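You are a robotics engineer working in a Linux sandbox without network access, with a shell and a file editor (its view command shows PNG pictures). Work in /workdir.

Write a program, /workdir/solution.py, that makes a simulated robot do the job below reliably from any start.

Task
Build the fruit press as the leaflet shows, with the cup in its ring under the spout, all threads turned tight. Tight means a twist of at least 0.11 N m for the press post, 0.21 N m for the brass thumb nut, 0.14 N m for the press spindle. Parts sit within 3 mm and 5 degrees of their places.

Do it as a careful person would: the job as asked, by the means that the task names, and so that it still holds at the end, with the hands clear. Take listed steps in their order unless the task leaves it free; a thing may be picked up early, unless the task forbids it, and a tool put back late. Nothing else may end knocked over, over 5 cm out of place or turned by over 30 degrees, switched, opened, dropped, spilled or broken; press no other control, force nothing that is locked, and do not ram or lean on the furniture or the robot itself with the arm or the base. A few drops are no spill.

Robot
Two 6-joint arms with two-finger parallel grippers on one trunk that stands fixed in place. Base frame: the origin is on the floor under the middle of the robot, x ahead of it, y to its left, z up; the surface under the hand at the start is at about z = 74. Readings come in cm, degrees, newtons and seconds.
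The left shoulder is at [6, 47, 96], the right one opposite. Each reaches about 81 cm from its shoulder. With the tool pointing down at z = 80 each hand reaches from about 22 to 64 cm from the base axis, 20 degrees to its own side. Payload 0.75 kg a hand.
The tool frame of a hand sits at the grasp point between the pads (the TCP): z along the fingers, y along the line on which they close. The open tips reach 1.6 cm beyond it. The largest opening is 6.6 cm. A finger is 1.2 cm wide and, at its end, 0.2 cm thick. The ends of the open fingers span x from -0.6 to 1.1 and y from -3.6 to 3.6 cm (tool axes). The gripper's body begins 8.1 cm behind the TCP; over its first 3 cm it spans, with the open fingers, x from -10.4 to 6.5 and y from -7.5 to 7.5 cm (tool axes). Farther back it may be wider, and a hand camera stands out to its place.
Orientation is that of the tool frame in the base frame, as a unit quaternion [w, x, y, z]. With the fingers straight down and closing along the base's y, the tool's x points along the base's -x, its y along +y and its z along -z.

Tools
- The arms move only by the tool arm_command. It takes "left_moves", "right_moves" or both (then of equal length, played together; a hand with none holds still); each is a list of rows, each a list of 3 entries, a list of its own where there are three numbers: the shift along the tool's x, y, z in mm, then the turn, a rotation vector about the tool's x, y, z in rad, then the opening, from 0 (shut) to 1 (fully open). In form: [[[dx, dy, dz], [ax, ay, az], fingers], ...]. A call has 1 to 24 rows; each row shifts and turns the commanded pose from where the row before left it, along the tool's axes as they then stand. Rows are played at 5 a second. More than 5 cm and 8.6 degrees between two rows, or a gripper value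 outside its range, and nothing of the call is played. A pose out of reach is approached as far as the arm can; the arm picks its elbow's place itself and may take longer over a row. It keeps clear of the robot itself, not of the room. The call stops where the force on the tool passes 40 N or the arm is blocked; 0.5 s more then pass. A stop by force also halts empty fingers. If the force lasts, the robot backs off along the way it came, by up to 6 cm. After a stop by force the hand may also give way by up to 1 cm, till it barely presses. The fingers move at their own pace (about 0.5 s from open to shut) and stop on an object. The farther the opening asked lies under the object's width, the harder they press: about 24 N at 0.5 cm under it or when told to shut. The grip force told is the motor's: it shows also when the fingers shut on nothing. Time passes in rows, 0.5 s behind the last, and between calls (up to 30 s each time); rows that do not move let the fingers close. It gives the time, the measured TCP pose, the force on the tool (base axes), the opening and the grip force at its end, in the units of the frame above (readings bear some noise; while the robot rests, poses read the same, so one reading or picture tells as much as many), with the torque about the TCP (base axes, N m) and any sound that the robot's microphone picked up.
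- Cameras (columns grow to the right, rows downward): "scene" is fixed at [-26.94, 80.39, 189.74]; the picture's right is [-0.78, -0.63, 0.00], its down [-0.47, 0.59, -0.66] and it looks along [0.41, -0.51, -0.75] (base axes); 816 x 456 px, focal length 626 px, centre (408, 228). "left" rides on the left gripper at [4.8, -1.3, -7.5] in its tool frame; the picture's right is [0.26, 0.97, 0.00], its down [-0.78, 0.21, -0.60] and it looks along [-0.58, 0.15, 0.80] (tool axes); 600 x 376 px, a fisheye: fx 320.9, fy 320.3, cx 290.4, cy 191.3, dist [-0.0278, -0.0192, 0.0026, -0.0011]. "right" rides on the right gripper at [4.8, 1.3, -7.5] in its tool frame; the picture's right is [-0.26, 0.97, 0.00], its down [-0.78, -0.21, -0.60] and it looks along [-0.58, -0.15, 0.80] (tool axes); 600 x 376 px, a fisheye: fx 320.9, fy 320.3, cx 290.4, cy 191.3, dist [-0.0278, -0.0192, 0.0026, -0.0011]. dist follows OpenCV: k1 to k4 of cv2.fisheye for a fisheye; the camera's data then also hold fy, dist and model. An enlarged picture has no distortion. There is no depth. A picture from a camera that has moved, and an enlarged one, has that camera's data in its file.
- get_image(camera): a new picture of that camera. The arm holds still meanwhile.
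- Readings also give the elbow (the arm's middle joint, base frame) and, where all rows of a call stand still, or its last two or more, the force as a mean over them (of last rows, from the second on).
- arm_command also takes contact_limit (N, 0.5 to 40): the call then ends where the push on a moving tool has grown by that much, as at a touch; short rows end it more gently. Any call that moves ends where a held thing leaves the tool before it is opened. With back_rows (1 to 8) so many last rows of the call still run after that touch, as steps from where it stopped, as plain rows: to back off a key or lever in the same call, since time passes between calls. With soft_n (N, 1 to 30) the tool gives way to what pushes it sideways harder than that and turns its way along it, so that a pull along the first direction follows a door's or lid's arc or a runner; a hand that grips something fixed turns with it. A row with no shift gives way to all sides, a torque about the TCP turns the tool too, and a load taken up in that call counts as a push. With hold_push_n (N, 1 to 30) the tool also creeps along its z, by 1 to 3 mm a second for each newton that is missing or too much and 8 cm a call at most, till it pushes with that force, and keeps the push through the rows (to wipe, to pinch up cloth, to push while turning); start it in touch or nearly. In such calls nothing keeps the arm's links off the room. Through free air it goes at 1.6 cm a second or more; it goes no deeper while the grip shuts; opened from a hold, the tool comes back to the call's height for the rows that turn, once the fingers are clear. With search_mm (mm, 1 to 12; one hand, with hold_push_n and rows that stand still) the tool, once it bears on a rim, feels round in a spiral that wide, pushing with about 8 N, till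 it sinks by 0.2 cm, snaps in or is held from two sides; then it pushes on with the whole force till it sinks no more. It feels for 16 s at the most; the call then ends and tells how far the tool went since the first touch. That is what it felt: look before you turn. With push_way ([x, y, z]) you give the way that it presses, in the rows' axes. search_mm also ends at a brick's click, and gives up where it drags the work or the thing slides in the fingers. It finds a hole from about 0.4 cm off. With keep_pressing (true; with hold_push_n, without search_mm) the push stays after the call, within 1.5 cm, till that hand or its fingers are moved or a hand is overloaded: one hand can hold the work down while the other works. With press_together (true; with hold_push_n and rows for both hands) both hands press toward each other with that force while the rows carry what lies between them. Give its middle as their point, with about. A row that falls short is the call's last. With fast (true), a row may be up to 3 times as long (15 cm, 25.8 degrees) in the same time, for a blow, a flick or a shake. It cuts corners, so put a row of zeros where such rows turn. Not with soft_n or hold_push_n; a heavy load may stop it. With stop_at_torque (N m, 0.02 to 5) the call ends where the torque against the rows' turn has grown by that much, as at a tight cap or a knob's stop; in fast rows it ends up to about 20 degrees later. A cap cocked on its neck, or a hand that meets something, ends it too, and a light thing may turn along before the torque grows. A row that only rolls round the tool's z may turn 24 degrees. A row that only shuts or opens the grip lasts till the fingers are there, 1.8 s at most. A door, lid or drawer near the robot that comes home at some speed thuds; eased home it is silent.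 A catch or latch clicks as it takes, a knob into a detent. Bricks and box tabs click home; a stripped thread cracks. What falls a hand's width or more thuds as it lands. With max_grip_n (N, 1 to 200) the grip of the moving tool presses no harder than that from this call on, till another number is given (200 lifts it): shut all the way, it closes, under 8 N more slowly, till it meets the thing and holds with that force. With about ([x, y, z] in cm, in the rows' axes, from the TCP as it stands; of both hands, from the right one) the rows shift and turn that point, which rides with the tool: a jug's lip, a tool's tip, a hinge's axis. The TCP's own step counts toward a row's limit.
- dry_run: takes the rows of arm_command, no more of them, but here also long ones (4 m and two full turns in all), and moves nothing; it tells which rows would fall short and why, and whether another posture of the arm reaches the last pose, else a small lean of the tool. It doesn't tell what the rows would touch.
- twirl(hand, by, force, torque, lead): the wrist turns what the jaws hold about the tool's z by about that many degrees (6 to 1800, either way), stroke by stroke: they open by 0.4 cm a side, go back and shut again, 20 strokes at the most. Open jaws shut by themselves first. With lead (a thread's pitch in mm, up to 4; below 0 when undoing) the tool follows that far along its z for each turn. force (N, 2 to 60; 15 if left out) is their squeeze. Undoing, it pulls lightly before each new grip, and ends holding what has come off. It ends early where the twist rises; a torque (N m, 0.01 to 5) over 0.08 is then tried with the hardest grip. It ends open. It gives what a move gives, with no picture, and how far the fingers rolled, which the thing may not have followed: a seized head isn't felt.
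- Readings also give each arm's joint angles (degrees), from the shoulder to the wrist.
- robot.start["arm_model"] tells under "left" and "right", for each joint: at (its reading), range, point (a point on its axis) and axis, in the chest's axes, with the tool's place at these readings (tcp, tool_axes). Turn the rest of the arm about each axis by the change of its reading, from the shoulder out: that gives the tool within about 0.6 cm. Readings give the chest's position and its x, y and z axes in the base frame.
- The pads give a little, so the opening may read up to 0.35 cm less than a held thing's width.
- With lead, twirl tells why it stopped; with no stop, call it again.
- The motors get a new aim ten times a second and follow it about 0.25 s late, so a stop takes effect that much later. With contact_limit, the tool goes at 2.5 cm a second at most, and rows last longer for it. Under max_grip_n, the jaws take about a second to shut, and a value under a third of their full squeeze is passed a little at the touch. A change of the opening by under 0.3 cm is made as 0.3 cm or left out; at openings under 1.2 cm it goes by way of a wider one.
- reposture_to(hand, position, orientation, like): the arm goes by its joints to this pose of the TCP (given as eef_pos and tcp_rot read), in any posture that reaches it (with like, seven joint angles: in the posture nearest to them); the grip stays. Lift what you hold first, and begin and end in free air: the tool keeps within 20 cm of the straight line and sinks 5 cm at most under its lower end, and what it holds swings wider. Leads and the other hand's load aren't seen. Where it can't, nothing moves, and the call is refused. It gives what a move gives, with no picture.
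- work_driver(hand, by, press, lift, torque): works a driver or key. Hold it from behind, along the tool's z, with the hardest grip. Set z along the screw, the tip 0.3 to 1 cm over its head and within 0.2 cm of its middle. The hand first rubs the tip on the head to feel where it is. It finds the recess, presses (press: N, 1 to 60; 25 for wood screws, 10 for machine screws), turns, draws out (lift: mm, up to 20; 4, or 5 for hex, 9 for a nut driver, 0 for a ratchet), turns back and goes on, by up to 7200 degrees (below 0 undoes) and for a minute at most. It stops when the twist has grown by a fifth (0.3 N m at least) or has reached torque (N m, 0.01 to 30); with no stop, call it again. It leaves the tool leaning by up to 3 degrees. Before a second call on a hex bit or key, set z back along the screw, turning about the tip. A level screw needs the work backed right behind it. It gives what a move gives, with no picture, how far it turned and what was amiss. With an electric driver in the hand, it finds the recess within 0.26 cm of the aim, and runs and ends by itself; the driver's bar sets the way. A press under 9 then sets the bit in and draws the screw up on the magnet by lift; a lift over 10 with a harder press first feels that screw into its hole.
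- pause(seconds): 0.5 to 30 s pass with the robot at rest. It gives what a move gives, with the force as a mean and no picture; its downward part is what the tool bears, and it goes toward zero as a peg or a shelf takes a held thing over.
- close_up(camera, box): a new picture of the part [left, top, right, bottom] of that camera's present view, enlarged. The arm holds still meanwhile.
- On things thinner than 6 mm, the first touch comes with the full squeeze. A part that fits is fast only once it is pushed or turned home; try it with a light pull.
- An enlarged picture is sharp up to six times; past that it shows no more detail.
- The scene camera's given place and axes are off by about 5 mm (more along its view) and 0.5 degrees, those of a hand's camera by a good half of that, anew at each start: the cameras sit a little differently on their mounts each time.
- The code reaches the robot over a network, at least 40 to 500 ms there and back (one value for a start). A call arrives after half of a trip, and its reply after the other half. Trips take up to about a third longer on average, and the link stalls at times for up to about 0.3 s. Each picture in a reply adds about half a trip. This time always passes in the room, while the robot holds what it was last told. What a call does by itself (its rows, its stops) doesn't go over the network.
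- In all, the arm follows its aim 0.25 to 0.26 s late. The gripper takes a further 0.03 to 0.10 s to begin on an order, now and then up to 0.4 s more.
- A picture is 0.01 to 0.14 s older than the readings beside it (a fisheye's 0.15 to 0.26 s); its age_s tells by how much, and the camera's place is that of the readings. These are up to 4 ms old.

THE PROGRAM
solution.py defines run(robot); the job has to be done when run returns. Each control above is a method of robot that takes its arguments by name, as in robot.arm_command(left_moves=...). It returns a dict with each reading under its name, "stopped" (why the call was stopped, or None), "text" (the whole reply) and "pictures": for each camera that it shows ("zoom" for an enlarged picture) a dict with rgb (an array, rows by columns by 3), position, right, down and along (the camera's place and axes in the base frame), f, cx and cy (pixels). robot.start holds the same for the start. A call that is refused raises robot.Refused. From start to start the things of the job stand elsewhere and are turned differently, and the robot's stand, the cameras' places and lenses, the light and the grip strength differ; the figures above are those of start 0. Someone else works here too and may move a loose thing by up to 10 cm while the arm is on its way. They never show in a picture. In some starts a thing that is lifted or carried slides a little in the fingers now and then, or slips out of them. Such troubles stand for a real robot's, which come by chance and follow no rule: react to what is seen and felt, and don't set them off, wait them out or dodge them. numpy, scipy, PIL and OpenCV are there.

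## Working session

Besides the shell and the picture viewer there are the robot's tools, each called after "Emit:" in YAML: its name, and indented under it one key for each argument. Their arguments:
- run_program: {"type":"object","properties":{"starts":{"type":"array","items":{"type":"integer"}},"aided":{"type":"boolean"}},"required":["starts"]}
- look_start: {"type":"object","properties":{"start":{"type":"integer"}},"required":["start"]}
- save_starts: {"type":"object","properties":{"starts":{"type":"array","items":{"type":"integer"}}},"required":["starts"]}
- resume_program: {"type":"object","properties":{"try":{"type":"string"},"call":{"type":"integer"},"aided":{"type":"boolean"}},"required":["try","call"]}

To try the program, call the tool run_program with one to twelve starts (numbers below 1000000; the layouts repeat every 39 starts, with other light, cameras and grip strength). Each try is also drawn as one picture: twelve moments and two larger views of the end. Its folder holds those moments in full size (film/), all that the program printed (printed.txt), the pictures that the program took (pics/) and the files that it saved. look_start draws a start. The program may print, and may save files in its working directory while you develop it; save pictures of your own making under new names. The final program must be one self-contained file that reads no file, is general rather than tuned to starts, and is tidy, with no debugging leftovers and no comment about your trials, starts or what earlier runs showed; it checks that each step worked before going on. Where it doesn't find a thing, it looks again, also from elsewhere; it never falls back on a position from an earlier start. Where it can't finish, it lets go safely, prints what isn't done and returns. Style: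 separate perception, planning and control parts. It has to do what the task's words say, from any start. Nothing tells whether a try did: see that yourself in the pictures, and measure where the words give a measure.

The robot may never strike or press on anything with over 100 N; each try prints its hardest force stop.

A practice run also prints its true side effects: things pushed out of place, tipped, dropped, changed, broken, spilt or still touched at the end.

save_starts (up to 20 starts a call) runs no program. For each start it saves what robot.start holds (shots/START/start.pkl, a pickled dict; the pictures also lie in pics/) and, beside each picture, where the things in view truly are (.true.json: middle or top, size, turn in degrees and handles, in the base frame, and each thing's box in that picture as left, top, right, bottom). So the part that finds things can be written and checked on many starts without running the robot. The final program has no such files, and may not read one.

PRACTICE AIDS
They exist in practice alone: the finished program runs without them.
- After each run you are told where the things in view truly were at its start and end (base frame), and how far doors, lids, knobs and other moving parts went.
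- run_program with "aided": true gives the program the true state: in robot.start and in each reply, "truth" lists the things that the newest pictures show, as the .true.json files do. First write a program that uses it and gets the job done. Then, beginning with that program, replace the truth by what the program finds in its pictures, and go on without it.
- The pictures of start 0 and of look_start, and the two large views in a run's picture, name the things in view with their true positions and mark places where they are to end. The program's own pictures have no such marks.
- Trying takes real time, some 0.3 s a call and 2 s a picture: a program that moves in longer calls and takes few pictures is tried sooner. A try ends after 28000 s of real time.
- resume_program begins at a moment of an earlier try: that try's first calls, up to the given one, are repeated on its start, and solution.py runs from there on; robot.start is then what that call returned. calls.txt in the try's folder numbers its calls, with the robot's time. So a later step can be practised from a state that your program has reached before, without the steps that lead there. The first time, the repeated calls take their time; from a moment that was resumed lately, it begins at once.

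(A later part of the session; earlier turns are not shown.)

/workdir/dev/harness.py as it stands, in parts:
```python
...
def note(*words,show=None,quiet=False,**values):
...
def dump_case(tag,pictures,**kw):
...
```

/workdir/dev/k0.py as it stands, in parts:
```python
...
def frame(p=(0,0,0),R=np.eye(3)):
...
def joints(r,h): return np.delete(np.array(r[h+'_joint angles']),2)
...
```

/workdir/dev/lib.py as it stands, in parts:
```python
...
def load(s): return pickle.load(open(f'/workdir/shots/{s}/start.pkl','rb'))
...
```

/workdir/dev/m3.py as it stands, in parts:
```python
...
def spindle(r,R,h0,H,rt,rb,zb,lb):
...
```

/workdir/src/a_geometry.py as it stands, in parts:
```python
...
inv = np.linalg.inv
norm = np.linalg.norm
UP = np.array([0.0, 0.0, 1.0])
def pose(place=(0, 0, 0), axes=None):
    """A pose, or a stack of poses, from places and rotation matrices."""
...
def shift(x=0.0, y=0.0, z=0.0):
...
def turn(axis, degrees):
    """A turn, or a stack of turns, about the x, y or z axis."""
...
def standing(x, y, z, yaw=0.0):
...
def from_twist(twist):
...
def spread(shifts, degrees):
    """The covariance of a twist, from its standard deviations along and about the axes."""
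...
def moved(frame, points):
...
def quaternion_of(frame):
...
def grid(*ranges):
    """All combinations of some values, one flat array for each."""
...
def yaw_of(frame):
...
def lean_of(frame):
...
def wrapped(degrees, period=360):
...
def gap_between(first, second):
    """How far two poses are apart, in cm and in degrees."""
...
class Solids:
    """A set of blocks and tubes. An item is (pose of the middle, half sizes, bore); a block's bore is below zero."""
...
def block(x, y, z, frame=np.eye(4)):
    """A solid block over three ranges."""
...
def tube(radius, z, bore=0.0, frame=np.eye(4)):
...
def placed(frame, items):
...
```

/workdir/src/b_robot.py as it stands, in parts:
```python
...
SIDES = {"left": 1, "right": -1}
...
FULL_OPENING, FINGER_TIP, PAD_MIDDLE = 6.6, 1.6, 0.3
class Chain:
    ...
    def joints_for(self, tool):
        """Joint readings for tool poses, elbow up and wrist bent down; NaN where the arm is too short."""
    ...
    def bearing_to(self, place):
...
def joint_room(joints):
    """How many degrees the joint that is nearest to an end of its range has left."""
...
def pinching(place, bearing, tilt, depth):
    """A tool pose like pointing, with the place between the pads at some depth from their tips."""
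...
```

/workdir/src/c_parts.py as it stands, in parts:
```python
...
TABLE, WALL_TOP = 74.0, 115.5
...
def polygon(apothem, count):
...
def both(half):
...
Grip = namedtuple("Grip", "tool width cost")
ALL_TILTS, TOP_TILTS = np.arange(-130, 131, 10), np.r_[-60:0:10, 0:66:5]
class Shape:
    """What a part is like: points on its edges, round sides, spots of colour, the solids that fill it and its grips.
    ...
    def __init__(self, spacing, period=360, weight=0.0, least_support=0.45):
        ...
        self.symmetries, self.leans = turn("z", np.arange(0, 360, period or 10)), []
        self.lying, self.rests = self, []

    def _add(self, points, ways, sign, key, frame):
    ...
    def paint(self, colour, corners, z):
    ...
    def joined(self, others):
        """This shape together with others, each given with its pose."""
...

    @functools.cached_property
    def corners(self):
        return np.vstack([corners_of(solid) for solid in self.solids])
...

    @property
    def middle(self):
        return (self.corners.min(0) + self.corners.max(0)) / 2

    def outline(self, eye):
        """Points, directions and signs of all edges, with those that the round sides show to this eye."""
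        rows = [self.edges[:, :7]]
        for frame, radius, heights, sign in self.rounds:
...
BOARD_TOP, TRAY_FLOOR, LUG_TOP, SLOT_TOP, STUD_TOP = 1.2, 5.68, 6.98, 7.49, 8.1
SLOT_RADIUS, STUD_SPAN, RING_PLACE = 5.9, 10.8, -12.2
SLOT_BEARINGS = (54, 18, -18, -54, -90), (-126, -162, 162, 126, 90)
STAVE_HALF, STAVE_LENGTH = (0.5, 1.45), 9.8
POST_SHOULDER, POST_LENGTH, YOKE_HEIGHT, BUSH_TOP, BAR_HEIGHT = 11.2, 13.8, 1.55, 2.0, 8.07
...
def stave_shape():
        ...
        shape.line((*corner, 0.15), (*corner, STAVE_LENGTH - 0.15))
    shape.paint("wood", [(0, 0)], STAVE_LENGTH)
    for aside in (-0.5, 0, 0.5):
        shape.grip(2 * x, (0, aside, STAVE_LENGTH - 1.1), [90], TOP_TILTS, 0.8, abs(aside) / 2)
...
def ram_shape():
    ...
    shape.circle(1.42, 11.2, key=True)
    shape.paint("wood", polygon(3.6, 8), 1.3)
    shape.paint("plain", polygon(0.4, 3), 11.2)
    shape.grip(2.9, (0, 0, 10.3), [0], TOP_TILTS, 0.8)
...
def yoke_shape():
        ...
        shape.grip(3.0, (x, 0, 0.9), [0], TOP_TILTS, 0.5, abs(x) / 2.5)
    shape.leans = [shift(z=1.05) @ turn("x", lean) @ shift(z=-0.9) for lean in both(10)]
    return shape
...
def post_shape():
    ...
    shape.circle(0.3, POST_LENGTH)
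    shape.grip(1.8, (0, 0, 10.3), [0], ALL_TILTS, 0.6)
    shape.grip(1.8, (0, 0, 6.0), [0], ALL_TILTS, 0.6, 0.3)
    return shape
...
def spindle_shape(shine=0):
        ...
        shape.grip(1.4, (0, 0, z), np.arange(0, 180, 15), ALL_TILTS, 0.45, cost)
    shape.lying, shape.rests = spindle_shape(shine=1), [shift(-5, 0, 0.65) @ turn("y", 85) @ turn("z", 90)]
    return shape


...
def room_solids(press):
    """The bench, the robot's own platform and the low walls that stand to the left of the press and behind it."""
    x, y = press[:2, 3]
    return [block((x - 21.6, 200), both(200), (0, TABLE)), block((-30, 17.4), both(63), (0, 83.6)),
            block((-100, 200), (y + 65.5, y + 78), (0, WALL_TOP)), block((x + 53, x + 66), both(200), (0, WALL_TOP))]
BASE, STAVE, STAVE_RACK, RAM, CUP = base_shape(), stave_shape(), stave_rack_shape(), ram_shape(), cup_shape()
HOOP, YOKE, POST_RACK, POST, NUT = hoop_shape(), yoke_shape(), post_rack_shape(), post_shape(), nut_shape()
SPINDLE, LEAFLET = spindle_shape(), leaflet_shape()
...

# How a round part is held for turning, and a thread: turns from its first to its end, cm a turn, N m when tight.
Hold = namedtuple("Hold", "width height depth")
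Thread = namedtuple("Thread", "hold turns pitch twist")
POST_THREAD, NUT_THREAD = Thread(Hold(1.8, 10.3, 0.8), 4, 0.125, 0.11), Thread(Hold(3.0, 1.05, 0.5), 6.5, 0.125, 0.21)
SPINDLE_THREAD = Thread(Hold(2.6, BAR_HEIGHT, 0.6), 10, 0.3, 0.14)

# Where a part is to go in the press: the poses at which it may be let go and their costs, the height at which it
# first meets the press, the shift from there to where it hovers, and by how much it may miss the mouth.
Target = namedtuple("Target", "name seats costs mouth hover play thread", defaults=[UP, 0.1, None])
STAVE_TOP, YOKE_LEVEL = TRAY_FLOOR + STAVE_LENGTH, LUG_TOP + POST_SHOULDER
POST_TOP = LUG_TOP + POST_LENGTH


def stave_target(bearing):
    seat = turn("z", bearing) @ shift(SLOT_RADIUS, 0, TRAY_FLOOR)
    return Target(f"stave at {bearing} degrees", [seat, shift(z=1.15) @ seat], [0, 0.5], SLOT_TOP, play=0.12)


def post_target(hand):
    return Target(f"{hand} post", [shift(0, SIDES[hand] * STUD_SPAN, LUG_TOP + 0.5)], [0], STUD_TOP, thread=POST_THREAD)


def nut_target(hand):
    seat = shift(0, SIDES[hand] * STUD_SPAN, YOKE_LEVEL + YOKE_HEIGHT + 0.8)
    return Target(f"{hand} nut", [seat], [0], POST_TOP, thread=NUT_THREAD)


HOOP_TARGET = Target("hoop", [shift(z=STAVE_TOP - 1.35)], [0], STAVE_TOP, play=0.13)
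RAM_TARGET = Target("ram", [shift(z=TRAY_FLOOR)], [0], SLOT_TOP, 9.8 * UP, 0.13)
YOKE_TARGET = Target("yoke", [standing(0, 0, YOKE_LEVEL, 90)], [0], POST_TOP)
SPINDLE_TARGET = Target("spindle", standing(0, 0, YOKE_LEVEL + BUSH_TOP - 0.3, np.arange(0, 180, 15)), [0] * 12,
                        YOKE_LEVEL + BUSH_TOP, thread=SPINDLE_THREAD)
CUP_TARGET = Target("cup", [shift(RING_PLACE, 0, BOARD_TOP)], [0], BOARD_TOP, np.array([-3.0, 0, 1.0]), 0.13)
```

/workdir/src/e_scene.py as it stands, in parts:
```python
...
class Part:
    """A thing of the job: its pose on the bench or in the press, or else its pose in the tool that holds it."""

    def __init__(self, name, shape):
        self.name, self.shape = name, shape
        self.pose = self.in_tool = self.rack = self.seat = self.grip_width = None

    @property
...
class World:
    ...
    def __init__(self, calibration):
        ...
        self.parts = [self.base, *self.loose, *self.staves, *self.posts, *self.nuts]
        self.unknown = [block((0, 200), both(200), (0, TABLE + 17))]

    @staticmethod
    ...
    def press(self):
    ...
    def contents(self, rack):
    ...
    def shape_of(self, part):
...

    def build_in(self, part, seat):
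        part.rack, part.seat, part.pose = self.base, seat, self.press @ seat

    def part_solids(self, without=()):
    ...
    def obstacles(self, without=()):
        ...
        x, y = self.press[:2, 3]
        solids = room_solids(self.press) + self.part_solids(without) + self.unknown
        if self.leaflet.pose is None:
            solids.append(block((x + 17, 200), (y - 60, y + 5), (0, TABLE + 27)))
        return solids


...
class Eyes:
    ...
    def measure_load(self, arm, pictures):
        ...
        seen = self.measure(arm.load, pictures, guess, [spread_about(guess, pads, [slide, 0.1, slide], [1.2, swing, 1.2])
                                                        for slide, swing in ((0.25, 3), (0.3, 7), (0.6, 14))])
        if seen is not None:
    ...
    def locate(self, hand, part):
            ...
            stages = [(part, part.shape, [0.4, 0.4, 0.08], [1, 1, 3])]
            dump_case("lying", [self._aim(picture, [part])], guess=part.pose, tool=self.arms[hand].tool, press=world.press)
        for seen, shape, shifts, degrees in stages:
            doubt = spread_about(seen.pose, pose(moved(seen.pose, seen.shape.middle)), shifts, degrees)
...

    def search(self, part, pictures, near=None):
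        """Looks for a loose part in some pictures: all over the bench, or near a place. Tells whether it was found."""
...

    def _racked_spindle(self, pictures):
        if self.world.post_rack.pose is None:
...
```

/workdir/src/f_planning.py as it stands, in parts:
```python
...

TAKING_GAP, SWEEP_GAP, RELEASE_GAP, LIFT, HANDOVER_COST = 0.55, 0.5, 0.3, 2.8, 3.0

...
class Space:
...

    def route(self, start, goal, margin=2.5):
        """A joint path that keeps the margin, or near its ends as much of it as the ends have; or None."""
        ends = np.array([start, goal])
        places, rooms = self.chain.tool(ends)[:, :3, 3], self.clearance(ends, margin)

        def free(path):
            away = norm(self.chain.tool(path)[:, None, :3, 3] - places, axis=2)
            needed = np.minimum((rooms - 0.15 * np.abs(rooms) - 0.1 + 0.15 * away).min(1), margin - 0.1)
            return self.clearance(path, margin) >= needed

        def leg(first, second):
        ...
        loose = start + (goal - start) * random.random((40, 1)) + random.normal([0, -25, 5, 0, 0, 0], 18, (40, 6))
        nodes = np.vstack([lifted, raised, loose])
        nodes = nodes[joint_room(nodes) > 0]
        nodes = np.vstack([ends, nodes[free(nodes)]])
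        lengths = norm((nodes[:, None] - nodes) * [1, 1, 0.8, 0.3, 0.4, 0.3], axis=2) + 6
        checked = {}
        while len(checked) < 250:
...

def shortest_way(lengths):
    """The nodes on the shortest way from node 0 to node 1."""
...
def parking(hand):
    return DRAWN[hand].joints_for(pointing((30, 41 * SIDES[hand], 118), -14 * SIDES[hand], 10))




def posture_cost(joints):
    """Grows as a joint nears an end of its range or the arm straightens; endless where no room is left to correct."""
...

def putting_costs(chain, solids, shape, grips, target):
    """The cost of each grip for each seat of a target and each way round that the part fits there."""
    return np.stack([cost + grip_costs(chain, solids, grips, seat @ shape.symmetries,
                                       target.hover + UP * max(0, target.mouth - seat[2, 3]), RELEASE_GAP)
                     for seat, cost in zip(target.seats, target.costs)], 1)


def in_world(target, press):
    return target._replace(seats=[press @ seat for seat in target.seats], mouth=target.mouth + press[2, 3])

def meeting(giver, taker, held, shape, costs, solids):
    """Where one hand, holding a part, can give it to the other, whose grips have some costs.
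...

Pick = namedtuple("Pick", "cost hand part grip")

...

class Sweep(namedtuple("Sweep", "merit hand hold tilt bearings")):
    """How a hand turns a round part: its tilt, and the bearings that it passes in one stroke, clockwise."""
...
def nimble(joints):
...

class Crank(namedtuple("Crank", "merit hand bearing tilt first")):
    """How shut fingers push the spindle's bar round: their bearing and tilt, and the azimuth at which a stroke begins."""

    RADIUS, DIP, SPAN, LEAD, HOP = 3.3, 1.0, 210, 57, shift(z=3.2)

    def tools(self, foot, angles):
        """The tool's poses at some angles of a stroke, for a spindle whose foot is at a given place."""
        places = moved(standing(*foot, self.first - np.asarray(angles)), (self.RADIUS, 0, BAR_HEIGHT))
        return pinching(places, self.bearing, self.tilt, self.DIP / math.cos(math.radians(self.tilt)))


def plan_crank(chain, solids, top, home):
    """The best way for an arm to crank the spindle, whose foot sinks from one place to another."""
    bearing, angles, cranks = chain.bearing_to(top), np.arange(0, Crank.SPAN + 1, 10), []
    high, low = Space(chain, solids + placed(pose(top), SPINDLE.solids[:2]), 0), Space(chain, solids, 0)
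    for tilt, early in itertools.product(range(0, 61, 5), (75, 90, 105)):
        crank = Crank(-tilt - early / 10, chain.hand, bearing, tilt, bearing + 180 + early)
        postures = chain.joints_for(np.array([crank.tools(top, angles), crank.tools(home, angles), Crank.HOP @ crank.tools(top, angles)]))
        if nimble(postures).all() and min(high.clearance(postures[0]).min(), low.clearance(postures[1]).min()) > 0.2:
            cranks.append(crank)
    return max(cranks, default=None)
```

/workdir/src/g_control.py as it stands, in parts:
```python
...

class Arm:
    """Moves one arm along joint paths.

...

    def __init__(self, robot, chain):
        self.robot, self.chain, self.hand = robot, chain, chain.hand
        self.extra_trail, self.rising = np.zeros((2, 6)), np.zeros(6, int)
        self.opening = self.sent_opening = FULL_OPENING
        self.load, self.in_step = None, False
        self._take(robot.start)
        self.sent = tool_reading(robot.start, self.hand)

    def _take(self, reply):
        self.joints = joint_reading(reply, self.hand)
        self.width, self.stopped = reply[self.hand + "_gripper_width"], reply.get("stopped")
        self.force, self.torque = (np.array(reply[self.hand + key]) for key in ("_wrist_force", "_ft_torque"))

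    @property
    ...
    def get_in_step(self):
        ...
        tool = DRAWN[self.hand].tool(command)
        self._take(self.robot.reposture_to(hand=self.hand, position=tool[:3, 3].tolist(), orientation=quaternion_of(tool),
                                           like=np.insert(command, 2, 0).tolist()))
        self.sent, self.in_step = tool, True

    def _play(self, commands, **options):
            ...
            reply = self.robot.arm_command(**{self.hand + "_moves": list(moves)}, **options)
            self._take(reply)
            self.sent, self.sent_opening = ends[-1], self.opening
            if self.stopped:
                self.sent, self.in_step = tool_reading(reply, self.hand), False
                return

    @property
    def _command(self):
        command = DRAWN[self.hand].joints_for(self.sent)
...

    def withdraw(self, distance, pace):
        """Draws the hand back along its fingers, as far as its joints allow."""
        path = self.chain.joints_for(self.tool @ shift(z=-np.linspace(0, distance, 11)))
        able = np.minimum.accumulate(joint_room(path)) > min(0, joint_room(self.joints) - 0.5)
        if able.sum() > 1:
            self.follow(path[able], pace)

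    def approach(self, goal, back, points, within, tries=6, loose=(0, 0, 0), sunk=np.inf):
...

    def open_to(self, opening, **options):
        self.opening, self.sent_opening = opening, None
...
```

```bash
cd /workdir; cp -r src /tmp/src_ctx7; mkdir -p dev/old; cp -r src dev/old/src_ctx7; python - <<'E'
import re
def sub(path,old,new,count=1):
    s=open(path).read(); assert s.count(old)>=1,(path,old); assert count!=1 or s.count(old)==1,(path,old,s.count(old)); open(path,'w').write(s.replace(old,new))
P='src/c_parts.py'
sub(P,"""        self.lying, self.rests = self, []
""","""        self.lying, self.rests, self.stance = self, [], np.eye(4)
""")
sub(P,"""    @functools.cached_property
    def corners(self):""","""    def laid(self, rest):
        \"\"\"How this shape looks when it lies in one of its rests.\"\"\"
        shape = Shape(self.spacing).joined([(self.lying, rest)])
        shape.edges[:, 7] = 0
        return shape

    @functools.cached_property
    def corners(self):""")
sub(P,"""    shape.paint("wood", [(0, 0)], STAVE_LENGTH)
""","""    shape.lying, shape.rests = shape.joined([]), [shift(-4.9, 0, x) @ turn("y", 90)]
    shape.lying.spots += [("wood", np.array([-x, aside, z])) for aside in both(0.7) for z in (1, 4.9, 8.8)]
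    shape.paint("wood", [(0, 0)], STAVE_LENGTH)
""")
sub(P,"""    shape.paint("wood", polygon(3.6, 8), 1.3)
""","""    shape.lying, shape.rests = shape.joined([]), [shift(-4, 0, 5.04) @ turn("y", 108.85)]
    shape.lying.spots += [("wood", z * UP) for z in (1, 3, 5, 7, 9)]
    shape.paint("wood", polygon(3.6, 8), 1.3)
""")
sub(P,"""    shape.leans = [shift(z=1.05) @ turn("x", lean) @ shift(z=-0.9) for lean in both(10)]""",
"""    shape.leans = [shift(z=1.05) @ turn("x", lean) @ shift(z=-0.9) for lean in (*both(7), *both(11))]""")
sub(P,"""    shape.grip(1.8, (0, 0, 10.3), [0], ALL_TILTS, 0.6)
""","""    shape.lying, shape.rests = shape.joined([]), [shift(-6.5, 0, 0.9) @ turn("y", 90)]
    shape.lying.spots += [("metal", z * UP) for z in (1, 4, 7, 10)]
    shape.grip(1.8, (0, 0, 10.3), [0], ALL_TILTS, 0.6)
""")
sub(P,"""@ turn("y", 85) @ turn("z", 90)]
""","""@ turn("y", 85) @ turn("z", 90)]
    shape.stance = shape.rests[0]
""")
sub(P,"(0, TABLE)), block((-30","(0, TABLE - 0.15)), block((-30")
s=open(P).read(); s=s[:s.index("# How a round part is held for turning")]+'''# How a round part is held for turning, and a thread: turns from its first to its end, cm a turn, N m when tight.
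Hold = namedtuple("Hold", "width height depth")
Thread = namedtuple("Thread", "hold turns pitch twist")
POST_THREAD, NUT_THREAD = Thread(Hold(1.8, 10.3, 0.8), 4, 0.125, 0.11), Thread(Hold(3.0, 1.05, 0.5), 6.5, 0.125, 0.21)
SPINDLE_THREAD = Thread(None, 4, 0.6, 0.14)
STAVE_TOP, YOKE_LEVEL = TRAY_FLOOR + STAVE_LENGTH, LUG_TOP + POST_SHOULDER
POST_TOP = LUG_TOP + POST_LENGTH


class Target(namedtuple("Target", "name seats costs mouth hover play thread lead_in", defaults=[UP, 0.1, None, 0])):
    """Where a part is to go in the press: the poses at which it may be let go and their costs, the height at which it
    first meets the press, the shift from there to where it hovers, by how much it may miss the mouth, its thread and
    how far that has to be turned before the part stays on it."""

    @property
    def home(self):
        return self.seats[0] @ shift(z=-self.thread.turns * self.thread.pitch if self.thread else 0)

    def way_out(self, frame):
        """The shift that takes a part from a pose by its seat to where it hovers."""
        return self.hover + UP * max(0, self.mouth - frame[2, 3])

    def within(self, press):
        return self._replace(seats=[press @ seat for seat in self.seats], mouth=self.mouth + press[2, 3])

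    def holds(self, shape, frame):
        """Whether a part with this pose sits in its place, or on the thread that leads there."""
        offs = inv(self.seats[0]) @ frame @ shape.symmetries
        off = offs[gap_between(np.eye(4), offs)[1].argmin()]
        askew = gap_between(np.eye(4), off)[1] if shape.period and not self.thread else lean_of(off)
        return norm(off[:2, 3]) < 0.3 and askew < 5 and (self.home - self.seats[0])[2, 3] - 0.3 < off[2, 3] < 0.25


def stave_target(bearing):
    seat = turn("z", bearing) @ shift(SLOT_RADIUS, 0, TRAY_FLOOR)
    return Target(f"stave at {bearing} degrees", [seat, shift(z=1.15) @ seat], [0, 0.5], SLOT_TOP, play=0.12)


def post_target(hand):
    return Target(f"{hand} post", [shift(0, SIDES[hand] * STUD_SPAN, LUG_TOP + 0.5)], [0], STUD_TOP, thread=POST_THREAD)


def nut_target(hand):
    seat = shift(0, SIDES[hand] * STUD_SPAN, YOKE_LEVEL + YOKE_HEIGHT + 0.8)
    return Target(f"{hand} nut", [seat], [0], POST_TOP, thread=NUT_THREAD)


HOOP_TARGET = Target("hoop", [shift(z=STAVE_TOP - 1.35)], [0], STAVE_TOP, play=0.13)
RAM_TARGET = Target("ram", [shift(z=TRAY_FLOOR)], [0], SLOT_TOP, 9.8 * UP, 0.13)
YOKE_TARGET = Target("yoke", [standing(0, 0, YOKE_LEVEL, 90)], [0], POST_TOP)
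SPINDLE_TARGET = Target("spindle", standing(0, 0, YOKE_LEVEL + 1.08, np.arange(0, 180, 15)), [0] * 12,
                        YOKE_LEVEL + BUSH_TOP, play=0.13, thread=SPINDLE_THREAD, lead_in=45)
CUP_TARGET = Target("cup", [shift(RING_PLACE, 0, BOARD_TOP)], [0], BOARD_TOP, np.array([-3.0, 0, 1.0]), 0.13)

# The leaflet's steps, in its order.
STEPS = [*((STAVE, stave_target(bearing)) for bearing in sum(SLOT_BEARINGS, ())), (HOOP, HOOP_TARGET), (RAM, RAM_TARGET),
         *((POST, post_target(hand)) for hand in SIDES), (YOKE, YOKE_TARGET), *((NUT, nut_target(hand)) for hand in SIDES),
         (SPINDLE, SPINDLE_TARGET), (CUP, CUP_TARGET)]


'''
open(P,'w').write(s)

P='src/e_scene.py'
sub(P,'''    """A thing of the job: its pose on the bench or in the press, or else its pose in the tool that holds it."""

    def __init__(self, name, shape):
        self.name, self.shape = name, shape
        self.pose = self.in_tool = self.rack = self.seat = self.grip_width = None
''','''    """A thing of the job. It stands free at a pose, or has a seat in a rack or the press, or is held in a tool.

    If it is missing, it has only the pose at which it was last seen."""

    def __init__(self, name, shape):
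        self.name, self.shape = name, shape
        self.pose = self.rack = self.seat = self.target = None
        self.in_tool = self.grip_width = self.taken_at = self.last_seen = None
''')
sub(P,'''        self.unknown = [block((0, 200), both(200), (0, TABLE + 17))]
''','''        self.surveyed = False
''')
sub(P,'''    def build_in(self, part, seat):
        part.rack, part.seat, part.pose = self.base, seat, self.press @ seat
''','''    def build_in(self, part, seat, target):
        part.rack, part.seat, part.pose, part.target = self.base, seat, self.press @ seat, target

    def take_out(self, part, frame):
        """Takes note that a part is in no seat, but has this pose."""
        part.rack = part.seat = part.target = None
        self.put(part, frame)

    def settle(self, part, frame, target):
        """Takes note of where a part is seen, in its place or not."""
        self.take_out(part, frame)
        if target.holds(part.shape, inv(self.press) @ frame):
            self.build_in(part, inv(self.press) @ frame, target)

    def lose(self, part, frame):
        part.last_seen = frame
        self.take_out(part, None)

    @property
    def missing(self):
        return [part for part in self.parts if part.last_seen is not None]

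    def seated(self, target):
        return next((part for part in self.parts if part.target is target), None)

    def supply(self, shape):
        """The parts of a shape that are still to be built in; one that has come out of its rack goes first."""
        parts = [part for part in self.parts if part.shape is shape and not part.target]
        return [part for part in parts if not part.rack][:1] or parts
''')
sub(P,'''        solids = room_solids(self.press) + self.part_solids(without) + self.unknown
''','''        solids = room_solids(self.press) + self.part_solids(without)
        solids += [tube(17, (0, 14), frame=standing(*part.last_seen[:2, 3], TABLE)) for part in self.missing]
        if not self.surveyed:
            solids.append(block((0, 200), both(200), (0, TABLE + 17)))
''')
sub(P,"((0.25, 3), (0.3, 7), (0.6, 14))])","((0.25, 3), (0.3, 7), (0.6, 14), (0.8, 25))])")
sub(P,'''            dump_case("lying", [self._aim(picture, [part])], guess=part.pose, tool=self.arms[hand].tool, press=world.press)
''','')
s=open(P).read(); a=s.index("    def search(self, part"); b=s.index("    def _racked_spindle")
s=s[:a]+'''    def search(self, part, pictures, near=None, guesses=()):
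        """The pose at which some pictures show a loose part: at a guessed one, near a place or anywhere; or None."""
        world, middle = self.world, self.world.press[:2, 3]
        bench = (middle - [25, 63], middle + [40, 63]) if near is None else (near[:2] - 14, near[:2] + 14)
        pictures, taken = [self._aim(picture, [part]) for picture in pictures], world.part_solids([part, *world.contents(part)])
        findings = [confirmed(pictures, part.shape, guess, spread([0.4, 0.4, 0.4], [2, 2, 3])) for guess in guesses]
        levels = (TABLE, TABLE + BOARD_TOP)
        if part is world.spindle:
            findings.append(self._racked_spindle(pictures))
        else:
            yaws = np.arange(-40, 41, 2.0) if part is world.leaflet else None
            findings.append(find_shape(pictures, world.shape_of(part), bench, taken, levels[:1 + world.surveyed], yaws=yaws))
        for rest in part.shape.rests if world.surveyed or part is world.spindle else ():
            found = find_shape(pictures, part.shape.laid(rest), bench, taken, levels, LYING)
            findings.append(found._replace(pose=found.pose @ rest))
        found = max(findings, key=lambda found: found.support)
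        note("search", part.name, supports=np.array([f.support for f in findings]), at=found.pose[:3, 3], yaw=yaw_of(found.pose), lean=lean_of(found.pose), show=(pictures[-1], part.shape, found.pose) if world.surveyed else None)
        return found.pose if found.support > FOUND else None

'''+s[b:]
open(P,'w').write(s)

P='src/f_planning.py'
sub(P,"LIFT, HANDOVER_COST = 0.55, 0.5, 0.3, 2.8, 3.0","LIFT = 0.55, 0.5, 0.3, 2.8\nHANDOVER_COST, RELAY_COST, AWKWARD = 3.0, 9.0, 7.0")
sub(P,'''    def route(self, start, goal, margin=2.5):
        """A joint path that keeps the margin, or near its ends as much of it as the ends have; or None."""
        ends = np.array([start, goal])
        places, rooms = self.chain.tool(ends)[:, :3, 3], self.clearance(ends, margin)

        def free(path):
            away = norm(self.chain.tool(path)[:, None, :3, 3] - places, axis=2)
            needed = np.minimum((rooms - 0.15 * np.abs(rooms) - 0.1 + 0.15 * away).min(1), margin - 0.1)
            return self.clearance(path, margin) >= needed
''','''    def route(self, start, goal, margin=2.5, upright=None):
        """A joint path that keeps the margin, or near its ends as much of it as the ends have; or None.

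        On the way an axis of the tool may have to stay about upright."""
        ends = np.array([start, goal])
        places, rooms = self.chain.tool(ends)[:, :3, 3], self.clearance(ends, margin)

        def leans(path):
            return np.zeros(len(path)) if upright is None else np.arccos((self.chain.tool(path)[:, 2, :3] @ upright).clip(-1, 1))

        def free(path):
            away = norm(self.chain.tool(path)[:, None, :3, 3] - places, axis=2)
            needed = np.minimum((rooms - 0.15 * np.abs(rooms) - 0.1 + 0.15 * away).min(1), margin - 0.1)
            return (self.clearance(path, margin) >= needed) & (leans(path) < leans(ends).max() + 0.35)
''')
sub(P,'''        nodes = np.vstack([lifted, raised, loose])
''','''        nodes = np.vstack([lifted, raised, loose])
        if upright is not None:
            tools = self.chain.tool(np.vstack([np.linspace(start, goal, 7)[1:-1], raised, loose[:20]]))
            nodes = np.vstack([nodes, self.chain.joints_for(np.array([righted(tool, upright) for tool in tools]))])
''')
sub(P,'''def shortest_way(lengths):''','''def righted(tool, axis):
    """A tool pose, turned about its TCP by as little as it takes for an axis of the tool to point up."""
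    across = np.cross(axis, tool[2, :3])
    return tool @ from_twist([0, 0, 0, *(across / (norm(across) + 1e-9) * math.atan2(norm(across), axis @ tool[2, :3]))])


def shortest_way(lengths):''')
sub(P,"-14 * SIDES[hand], 10))\n\n\n\n\n","-14 * SIDES[hand], 10))\n\n\n")
s=open(P).read(); a=s.index("def putting_costs("); b=s.index("def meeting(")
s=s[:a]+'''def putting_costs(chain, solids, shape, grips, target):
    """The cost of each grip for each seat of a target and each way round that the part fits there."""
    return np.stack([cost + np.max([grip_costs(chain, solids, grips, seat @ turn("z", -turned) @ shape.symmetries,
                                               target.way_out(seat), RELEASE_GAP) for turned in {0, target.lead_in}], 0)
                     for seat, cost in zip(target.seats, target.costs)], 1)


'''+s[b:]
a=s.index('Pick = namedtuple'); b=s.index('class Sweep(')
s=s[:a]+'''Pick = namedtuple("Pick", "cost hand part variant grip")


def plan_pick(world, parts, target):
    """The hand, the part out of some alike and the grip with which a target is best served: straight, by way of the
    other hand, or else by setting the part down for a new grip."""
    shape, target, picks, takes, puts = parts[0].shape, target.within(world.press), [], {}, {}
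    variants = np.concatenate([shape.symmetries @ lean for lean in [np.eye(4), *shape.leans]])
    frames = np.concatenate([part.pose @ variants for part in parts])
    chains = world.calibration.chains
    for hand, chain in chains.items():
        takes[hand] = grip_costs(chain, world.obstacles(parts if len(parts) == 1 else ()), shape.grips, frames, LIFT * UP, TAKING_GAP)
        takes[hand] += np.tile(np.arange(len(variants)) >= len(shape.symmetries), len(parts))
        puts[hand] = putting_costs(chain, world.obstacles(parts), shape, shape.grips, target).min((1, 2))
        puts[hand][puts[hand] > AWKWARD - 1] = np.inf

    def pick(hand, k, cost):
        part, variant = divmod(takes[hand][k].argmin(), len(variants))
        return Pick(cost + takes[hand][k].min(), hand, parts[part], variants[variant], shape.grips[k])

    for hand in SIDES:
        k = (takes[hand].min(1) + puts[hand]).argmin()
        picks += [pick(hand, k, puts[hand][k]), pick(hand, takes[hand].min(1).argmin(), RELAY_COST)]
    for hand in SIDES:
        ease = takes[hand].min(1)
        for k in np.argsort(ease + np.random.default_rng(0).random(len(ease)))[:8]:
            if ease[k] + HANDOVER_COST + puts[other_hand(hand)].min() < min(pick.cost for pick in picks):
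                met = meeting(chains[hand], chains[other_hand(hand)], shape.grips[k], shape, puts[other_hand(hand)], world.obstacles(parts))
                picks += [pick(hand, k, HANDOVER_COST + met[0])] if met else []
    return min(picks, key=lambda pick: pick.cost)


def free_spots(world, part):
    """Poses on the bench, or on the board's front corners, at which a part can rest clear of all else."""
    shape = part.shape
    radius = norm(moved(shape.stance, shape.corners)[:, :2], axis=1).max()
    spots = standing(*grid(np.arange(radius - 20.5, 12, 3), np.arange(-48, 49, 3), 0))
    if radius < 3.2:
        spots = np.concatenate([standing(-12, both(8.5), BOARD_TOP), spots])
    floor = np.stack(grid(np.arange(-15, 16.0), np.arange(-15, 16.0), 0.7), 1)
    floor, spots = floor[norm(floor, axis=1) < radius + 2], world.press @ spots
    return spots[Solids(world.obstacles([part])).clearance(moved(spots, floor), 0.5, 0.2) > 0.1] @ shape.stance


def plan_rest(world, chain, part, target=None):
    """The pose at which a hand should set its load down: where the hands then serve a target best; or None."""
    spots = free_spots(world, part)
    middle = chain.stand[:3, 3] * [0, 0 if target else 0.5, 0] + [32, 0, TABLE]
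    spots = spots[np.argsort(norm(spots[:, :3, 3] - middle, axis=1))[:24], None] @ part.shape.symmetries
    costs = grip_costs(chain, world.obstacles([part]), [part.grip], spots.reshape(-1, 4, 4), LIFT * UP, RELEASE_GAP)
    costs, rests = costs.reshape(len(spots), -1), []
    for k in np.flatnonzero(costs.min(1) < AWKWARD)[:12:2]:
        resting = Part(part.name, part.shape)
        resting.pose = spots[k, costs[k].argmin()]
        rests.append((costs[k].min() + (plan_pick(world, [resting], target).cost if target else 0), resting.pose))
    return min(rests, key=lambda rest: rest[0], default=(0, None))[1]


'''+s[b:]
a=s.index('class Crank(')
s=s[:a]+'''class Crank(namedtuple("Crank", "merit hand bearing tilt first")):
    """How shut fingers push the spindle's bar round: their bearing and tilt, and the azimuth at which a stroke begins.

    The angles of a stroke count clockwise from there; the bar runs some degrees ahead of the fingers."""

    RADIUS, DIP, SPAN, AHEAD, HOP = 3.3, 1.3, 215, 26, shift(z=3.5)
    FINGER = (PAD_MIDDLE, 0, 0.2)

    def tools(self, foot, angles):
        """The tool's poses at some angles of a stroke, for a spindle whose foot is at a given place."""
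        places = moved(standing(*foot, self.first - np.asarray(angles)), (self.RADIUS, 0, BAR_HEIGHT))
        return pinching(places, self.bearing, self.tilt, self.DIP / math.cos(math.radians(self.tilt)))

    def angle_of(self, tool, foot):
        x, y, _ = moved(tool, self.FINGER) - foot
        return wrapped(self.first - math.degrees(math.atan2(y, x)) - self.SPAN / 2) + self.SPAN / 2

    def way_at(self, angle):
        """The direction in which fingers at an angle have to push the bar."""
        return turn("z", self.first - angle - self.AHEAD - 90)[:3, 0]

    def entry(self, chain, spindle):
        """The first angle at which the fingers can come down beside the bar of a spindle with this pose."""
        angles, space = np.arange(0, 180, 5), Space(chain, placed(spindle, SPINDLE.solids[2:]), 0)
        tools = self.tools(spindle[:3, 3], angles)
        room = np.min([space.clearance(chain.joints_for(shift(z=rise) @ tools), 0.7) for rise in (0, 1, 2)], 0)
        return angles[room.round(2).argmax()]


def plan_crank(chain, solids, top, home):
    """The best way for an arm to crank the spindle, whose foot sinks from one place to another."""
    bearing, angles, cranks = chain.bearing_to(top), np.arange(0, Crank.SPAN + 1, 5), []
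    high, low = Space(chain, solids + placed(pose(top), SPINDLE.solids[:2]), 0), Space(chain, solids, 0)
    for tilt, early in itertools.product(range(0, 61, 5), (75, 90, 105)):
        crank = Crank(-tilt - early / 10, chain.hand, bearing, tilt, bearing + 180 + early)
        postures = chain.joints_for(np.array([crank.tools(top, angles), crank.tools(home, angles), Crank.HOP @ crank.tools(top, angles)]))
        if nimble(postures).all() and min(high.clearance(postures[0]).min(), low.clearance(postures[1]).min()) > 0.2:
            cranks.append(crank)
    return max(cranks, default=None)


'''
open(P,'w').write(s)
sub('src/e_scene.py','''    @property
    def solids(self):
        return [] if''','''    @property
    def grip(self):
        return Grip(inv(self.in_tool), self.grip_width, 0)

    @property
    def solids(self):
        return [] if''')

P='src/g_control.py'
sub(P,'''class Arm:
''','''class Slipped(Stuck):
    """A load has left the fingers, last seen at some pose."""

    def __init__(self, part, frame):
        super().__init__(f"the {part.name} has left the fingers")
        self.part, self.frame = part, frame


class Arm:
''')
sub(P,'''    def __init__(self, robot, chain):
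        self.robot, self.chain, self.hand = robot, chain, chain.hand
''','''    def __init__(self, robot, chain, arms):
        self.robot, self.chain, self.hand, self.arms = robot, chain, chain.hand, arms
''')
sub(P,'''        self.load, self.in_step = None, False
        self._take(robot.start)
        self.sent = tool_reading(robot.start, self.hand)

    def _take(self, reply):
        self.joints = joint_reading(reply, self.hand)
        self.width, self.stopped = reply[self.hand + "_gripper_width"], reply.get("stopped")
        self.force, self.torque = (np.array(reply[self.hand + key]) for key in ("_wrist_force", "_ft_torque"))
''','''        self.load, self.in_step, self.stopped = None, False, None
        self.read(robot.start)
        self.sent = tool_reading(robot.start, self.hand)

    def read(self, reply):
        self.joints, self.width = joint_reading(reply, self.hand), reply[self.hand + "_gripper_width"]
        self.force, self.torque = (np.array(reply[self.hand + key]) for key in ("_wrist_force", "_ft_torque"))

    def _take(self, reply):
        """Takes in the readings of both arms, since one that rests still creeps and may lose its load."""
        self.stopped = reply.get("stopped")
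        for arm in self.arms.values():
            arm.read(reply)
        for arm in self.arms.values():
            if arm.load and arm.width < arm.load.grip_width - 0.6:
                slipped, arm.load = Slipped(arm.load, arm.load_pose), None
                raise slipped
''')
sub(P,'''        self._take(self.robot.reposture_to(hand=self.hand, position=tool[:3, 3].tolist(), orientation=quaternion_of(tool),
                                           like=np.insert(command, 2, 0).tolist()))
        self.sent, self.in_step = tool, True
''','''        try:
            reply = self.robot.reposture_to(hand=self.hand, position=tool[:3, 3].tolist(), orientation=quaternion_of(tool),
                                            like=np.insert(command, 2, 0).tolist())
        except self.robot.Refused:
            return
        self.sent, self.in_step = tool, True
        self._take(reply)
''')
sub(P,'''            self._take(reply)
            self.sent, self.sent_opening = ends[-1], self.opening
            if self.stopped:
                self.sent, self.in_step = tool_reading(reply, self.hand), False
                return
''','''            self.sent, self.sent_opening = ends[-1], self.opening
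            if reply.get("stopped"):
                self.sent, self.in_step = tool_reading(reply, self.hand), False
            self._take(reply)
            if self.stopped:
                return
''')
sub(P,'''    def withdraw(self, distance, pace):
        """Draws the hand back along its fingers, as far as its joints allow."""
        path = self.chain.joints_for(self.tool @ shift(z=-np.linspace(0, distance, 11)))
        able = np.minimum.accumulate(joint_room(path)) > min(0, joint_room(self.joints) - 0.5)
        if able.sum() > 1:
            self.follow(path[able], pace)
''','''    def venture(self, tools, pace, free=True):
        """Takes the tool through a series of poses, as far as the joints allow."""
        path = np.vstack([self.joints, self.chain.joints_for(tools)])
        able = (joint_room(path) > min(0, joint_room(self.joints) - 0.5)) & (np.abs(path - self.joints).max(1) < 120)
        able = np.minimum.accumulate(able)
        if able.sum() > 1:
            self.follow(path[able], pace, free)

    def withdraw(self, distance, pace):
        """Draws the hand back along its fingers."""
        self.venture(self.tool @ shift(z=-np.linspace(0, distance, 11)[1:]), pace)
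''')
sub(P,'''    def open_to(self''','''    def push(self, point, force):
        """Leans on something with a point of the tool, with about some force, by bending the soft joints."""
        torques = (moved(self.chain.tool(self.joints + np.degrees(0.001) * np.eye(6)), point) - moved(self.tool, point)) @ force / 0.001
        trail = self._trail(self.joints)
        command = self.joints + trail.mean(0) + np.ptp(trail, axis=0) / 2 * np.tanh(torques / JOINT_STIFFNESS / 0.3)
        self._play(np.linspace(self._command, command + torques / JOINT_STIFFNESS, 5)[1:])

    def open_to(self''')
E
```

```text
(no output)
```

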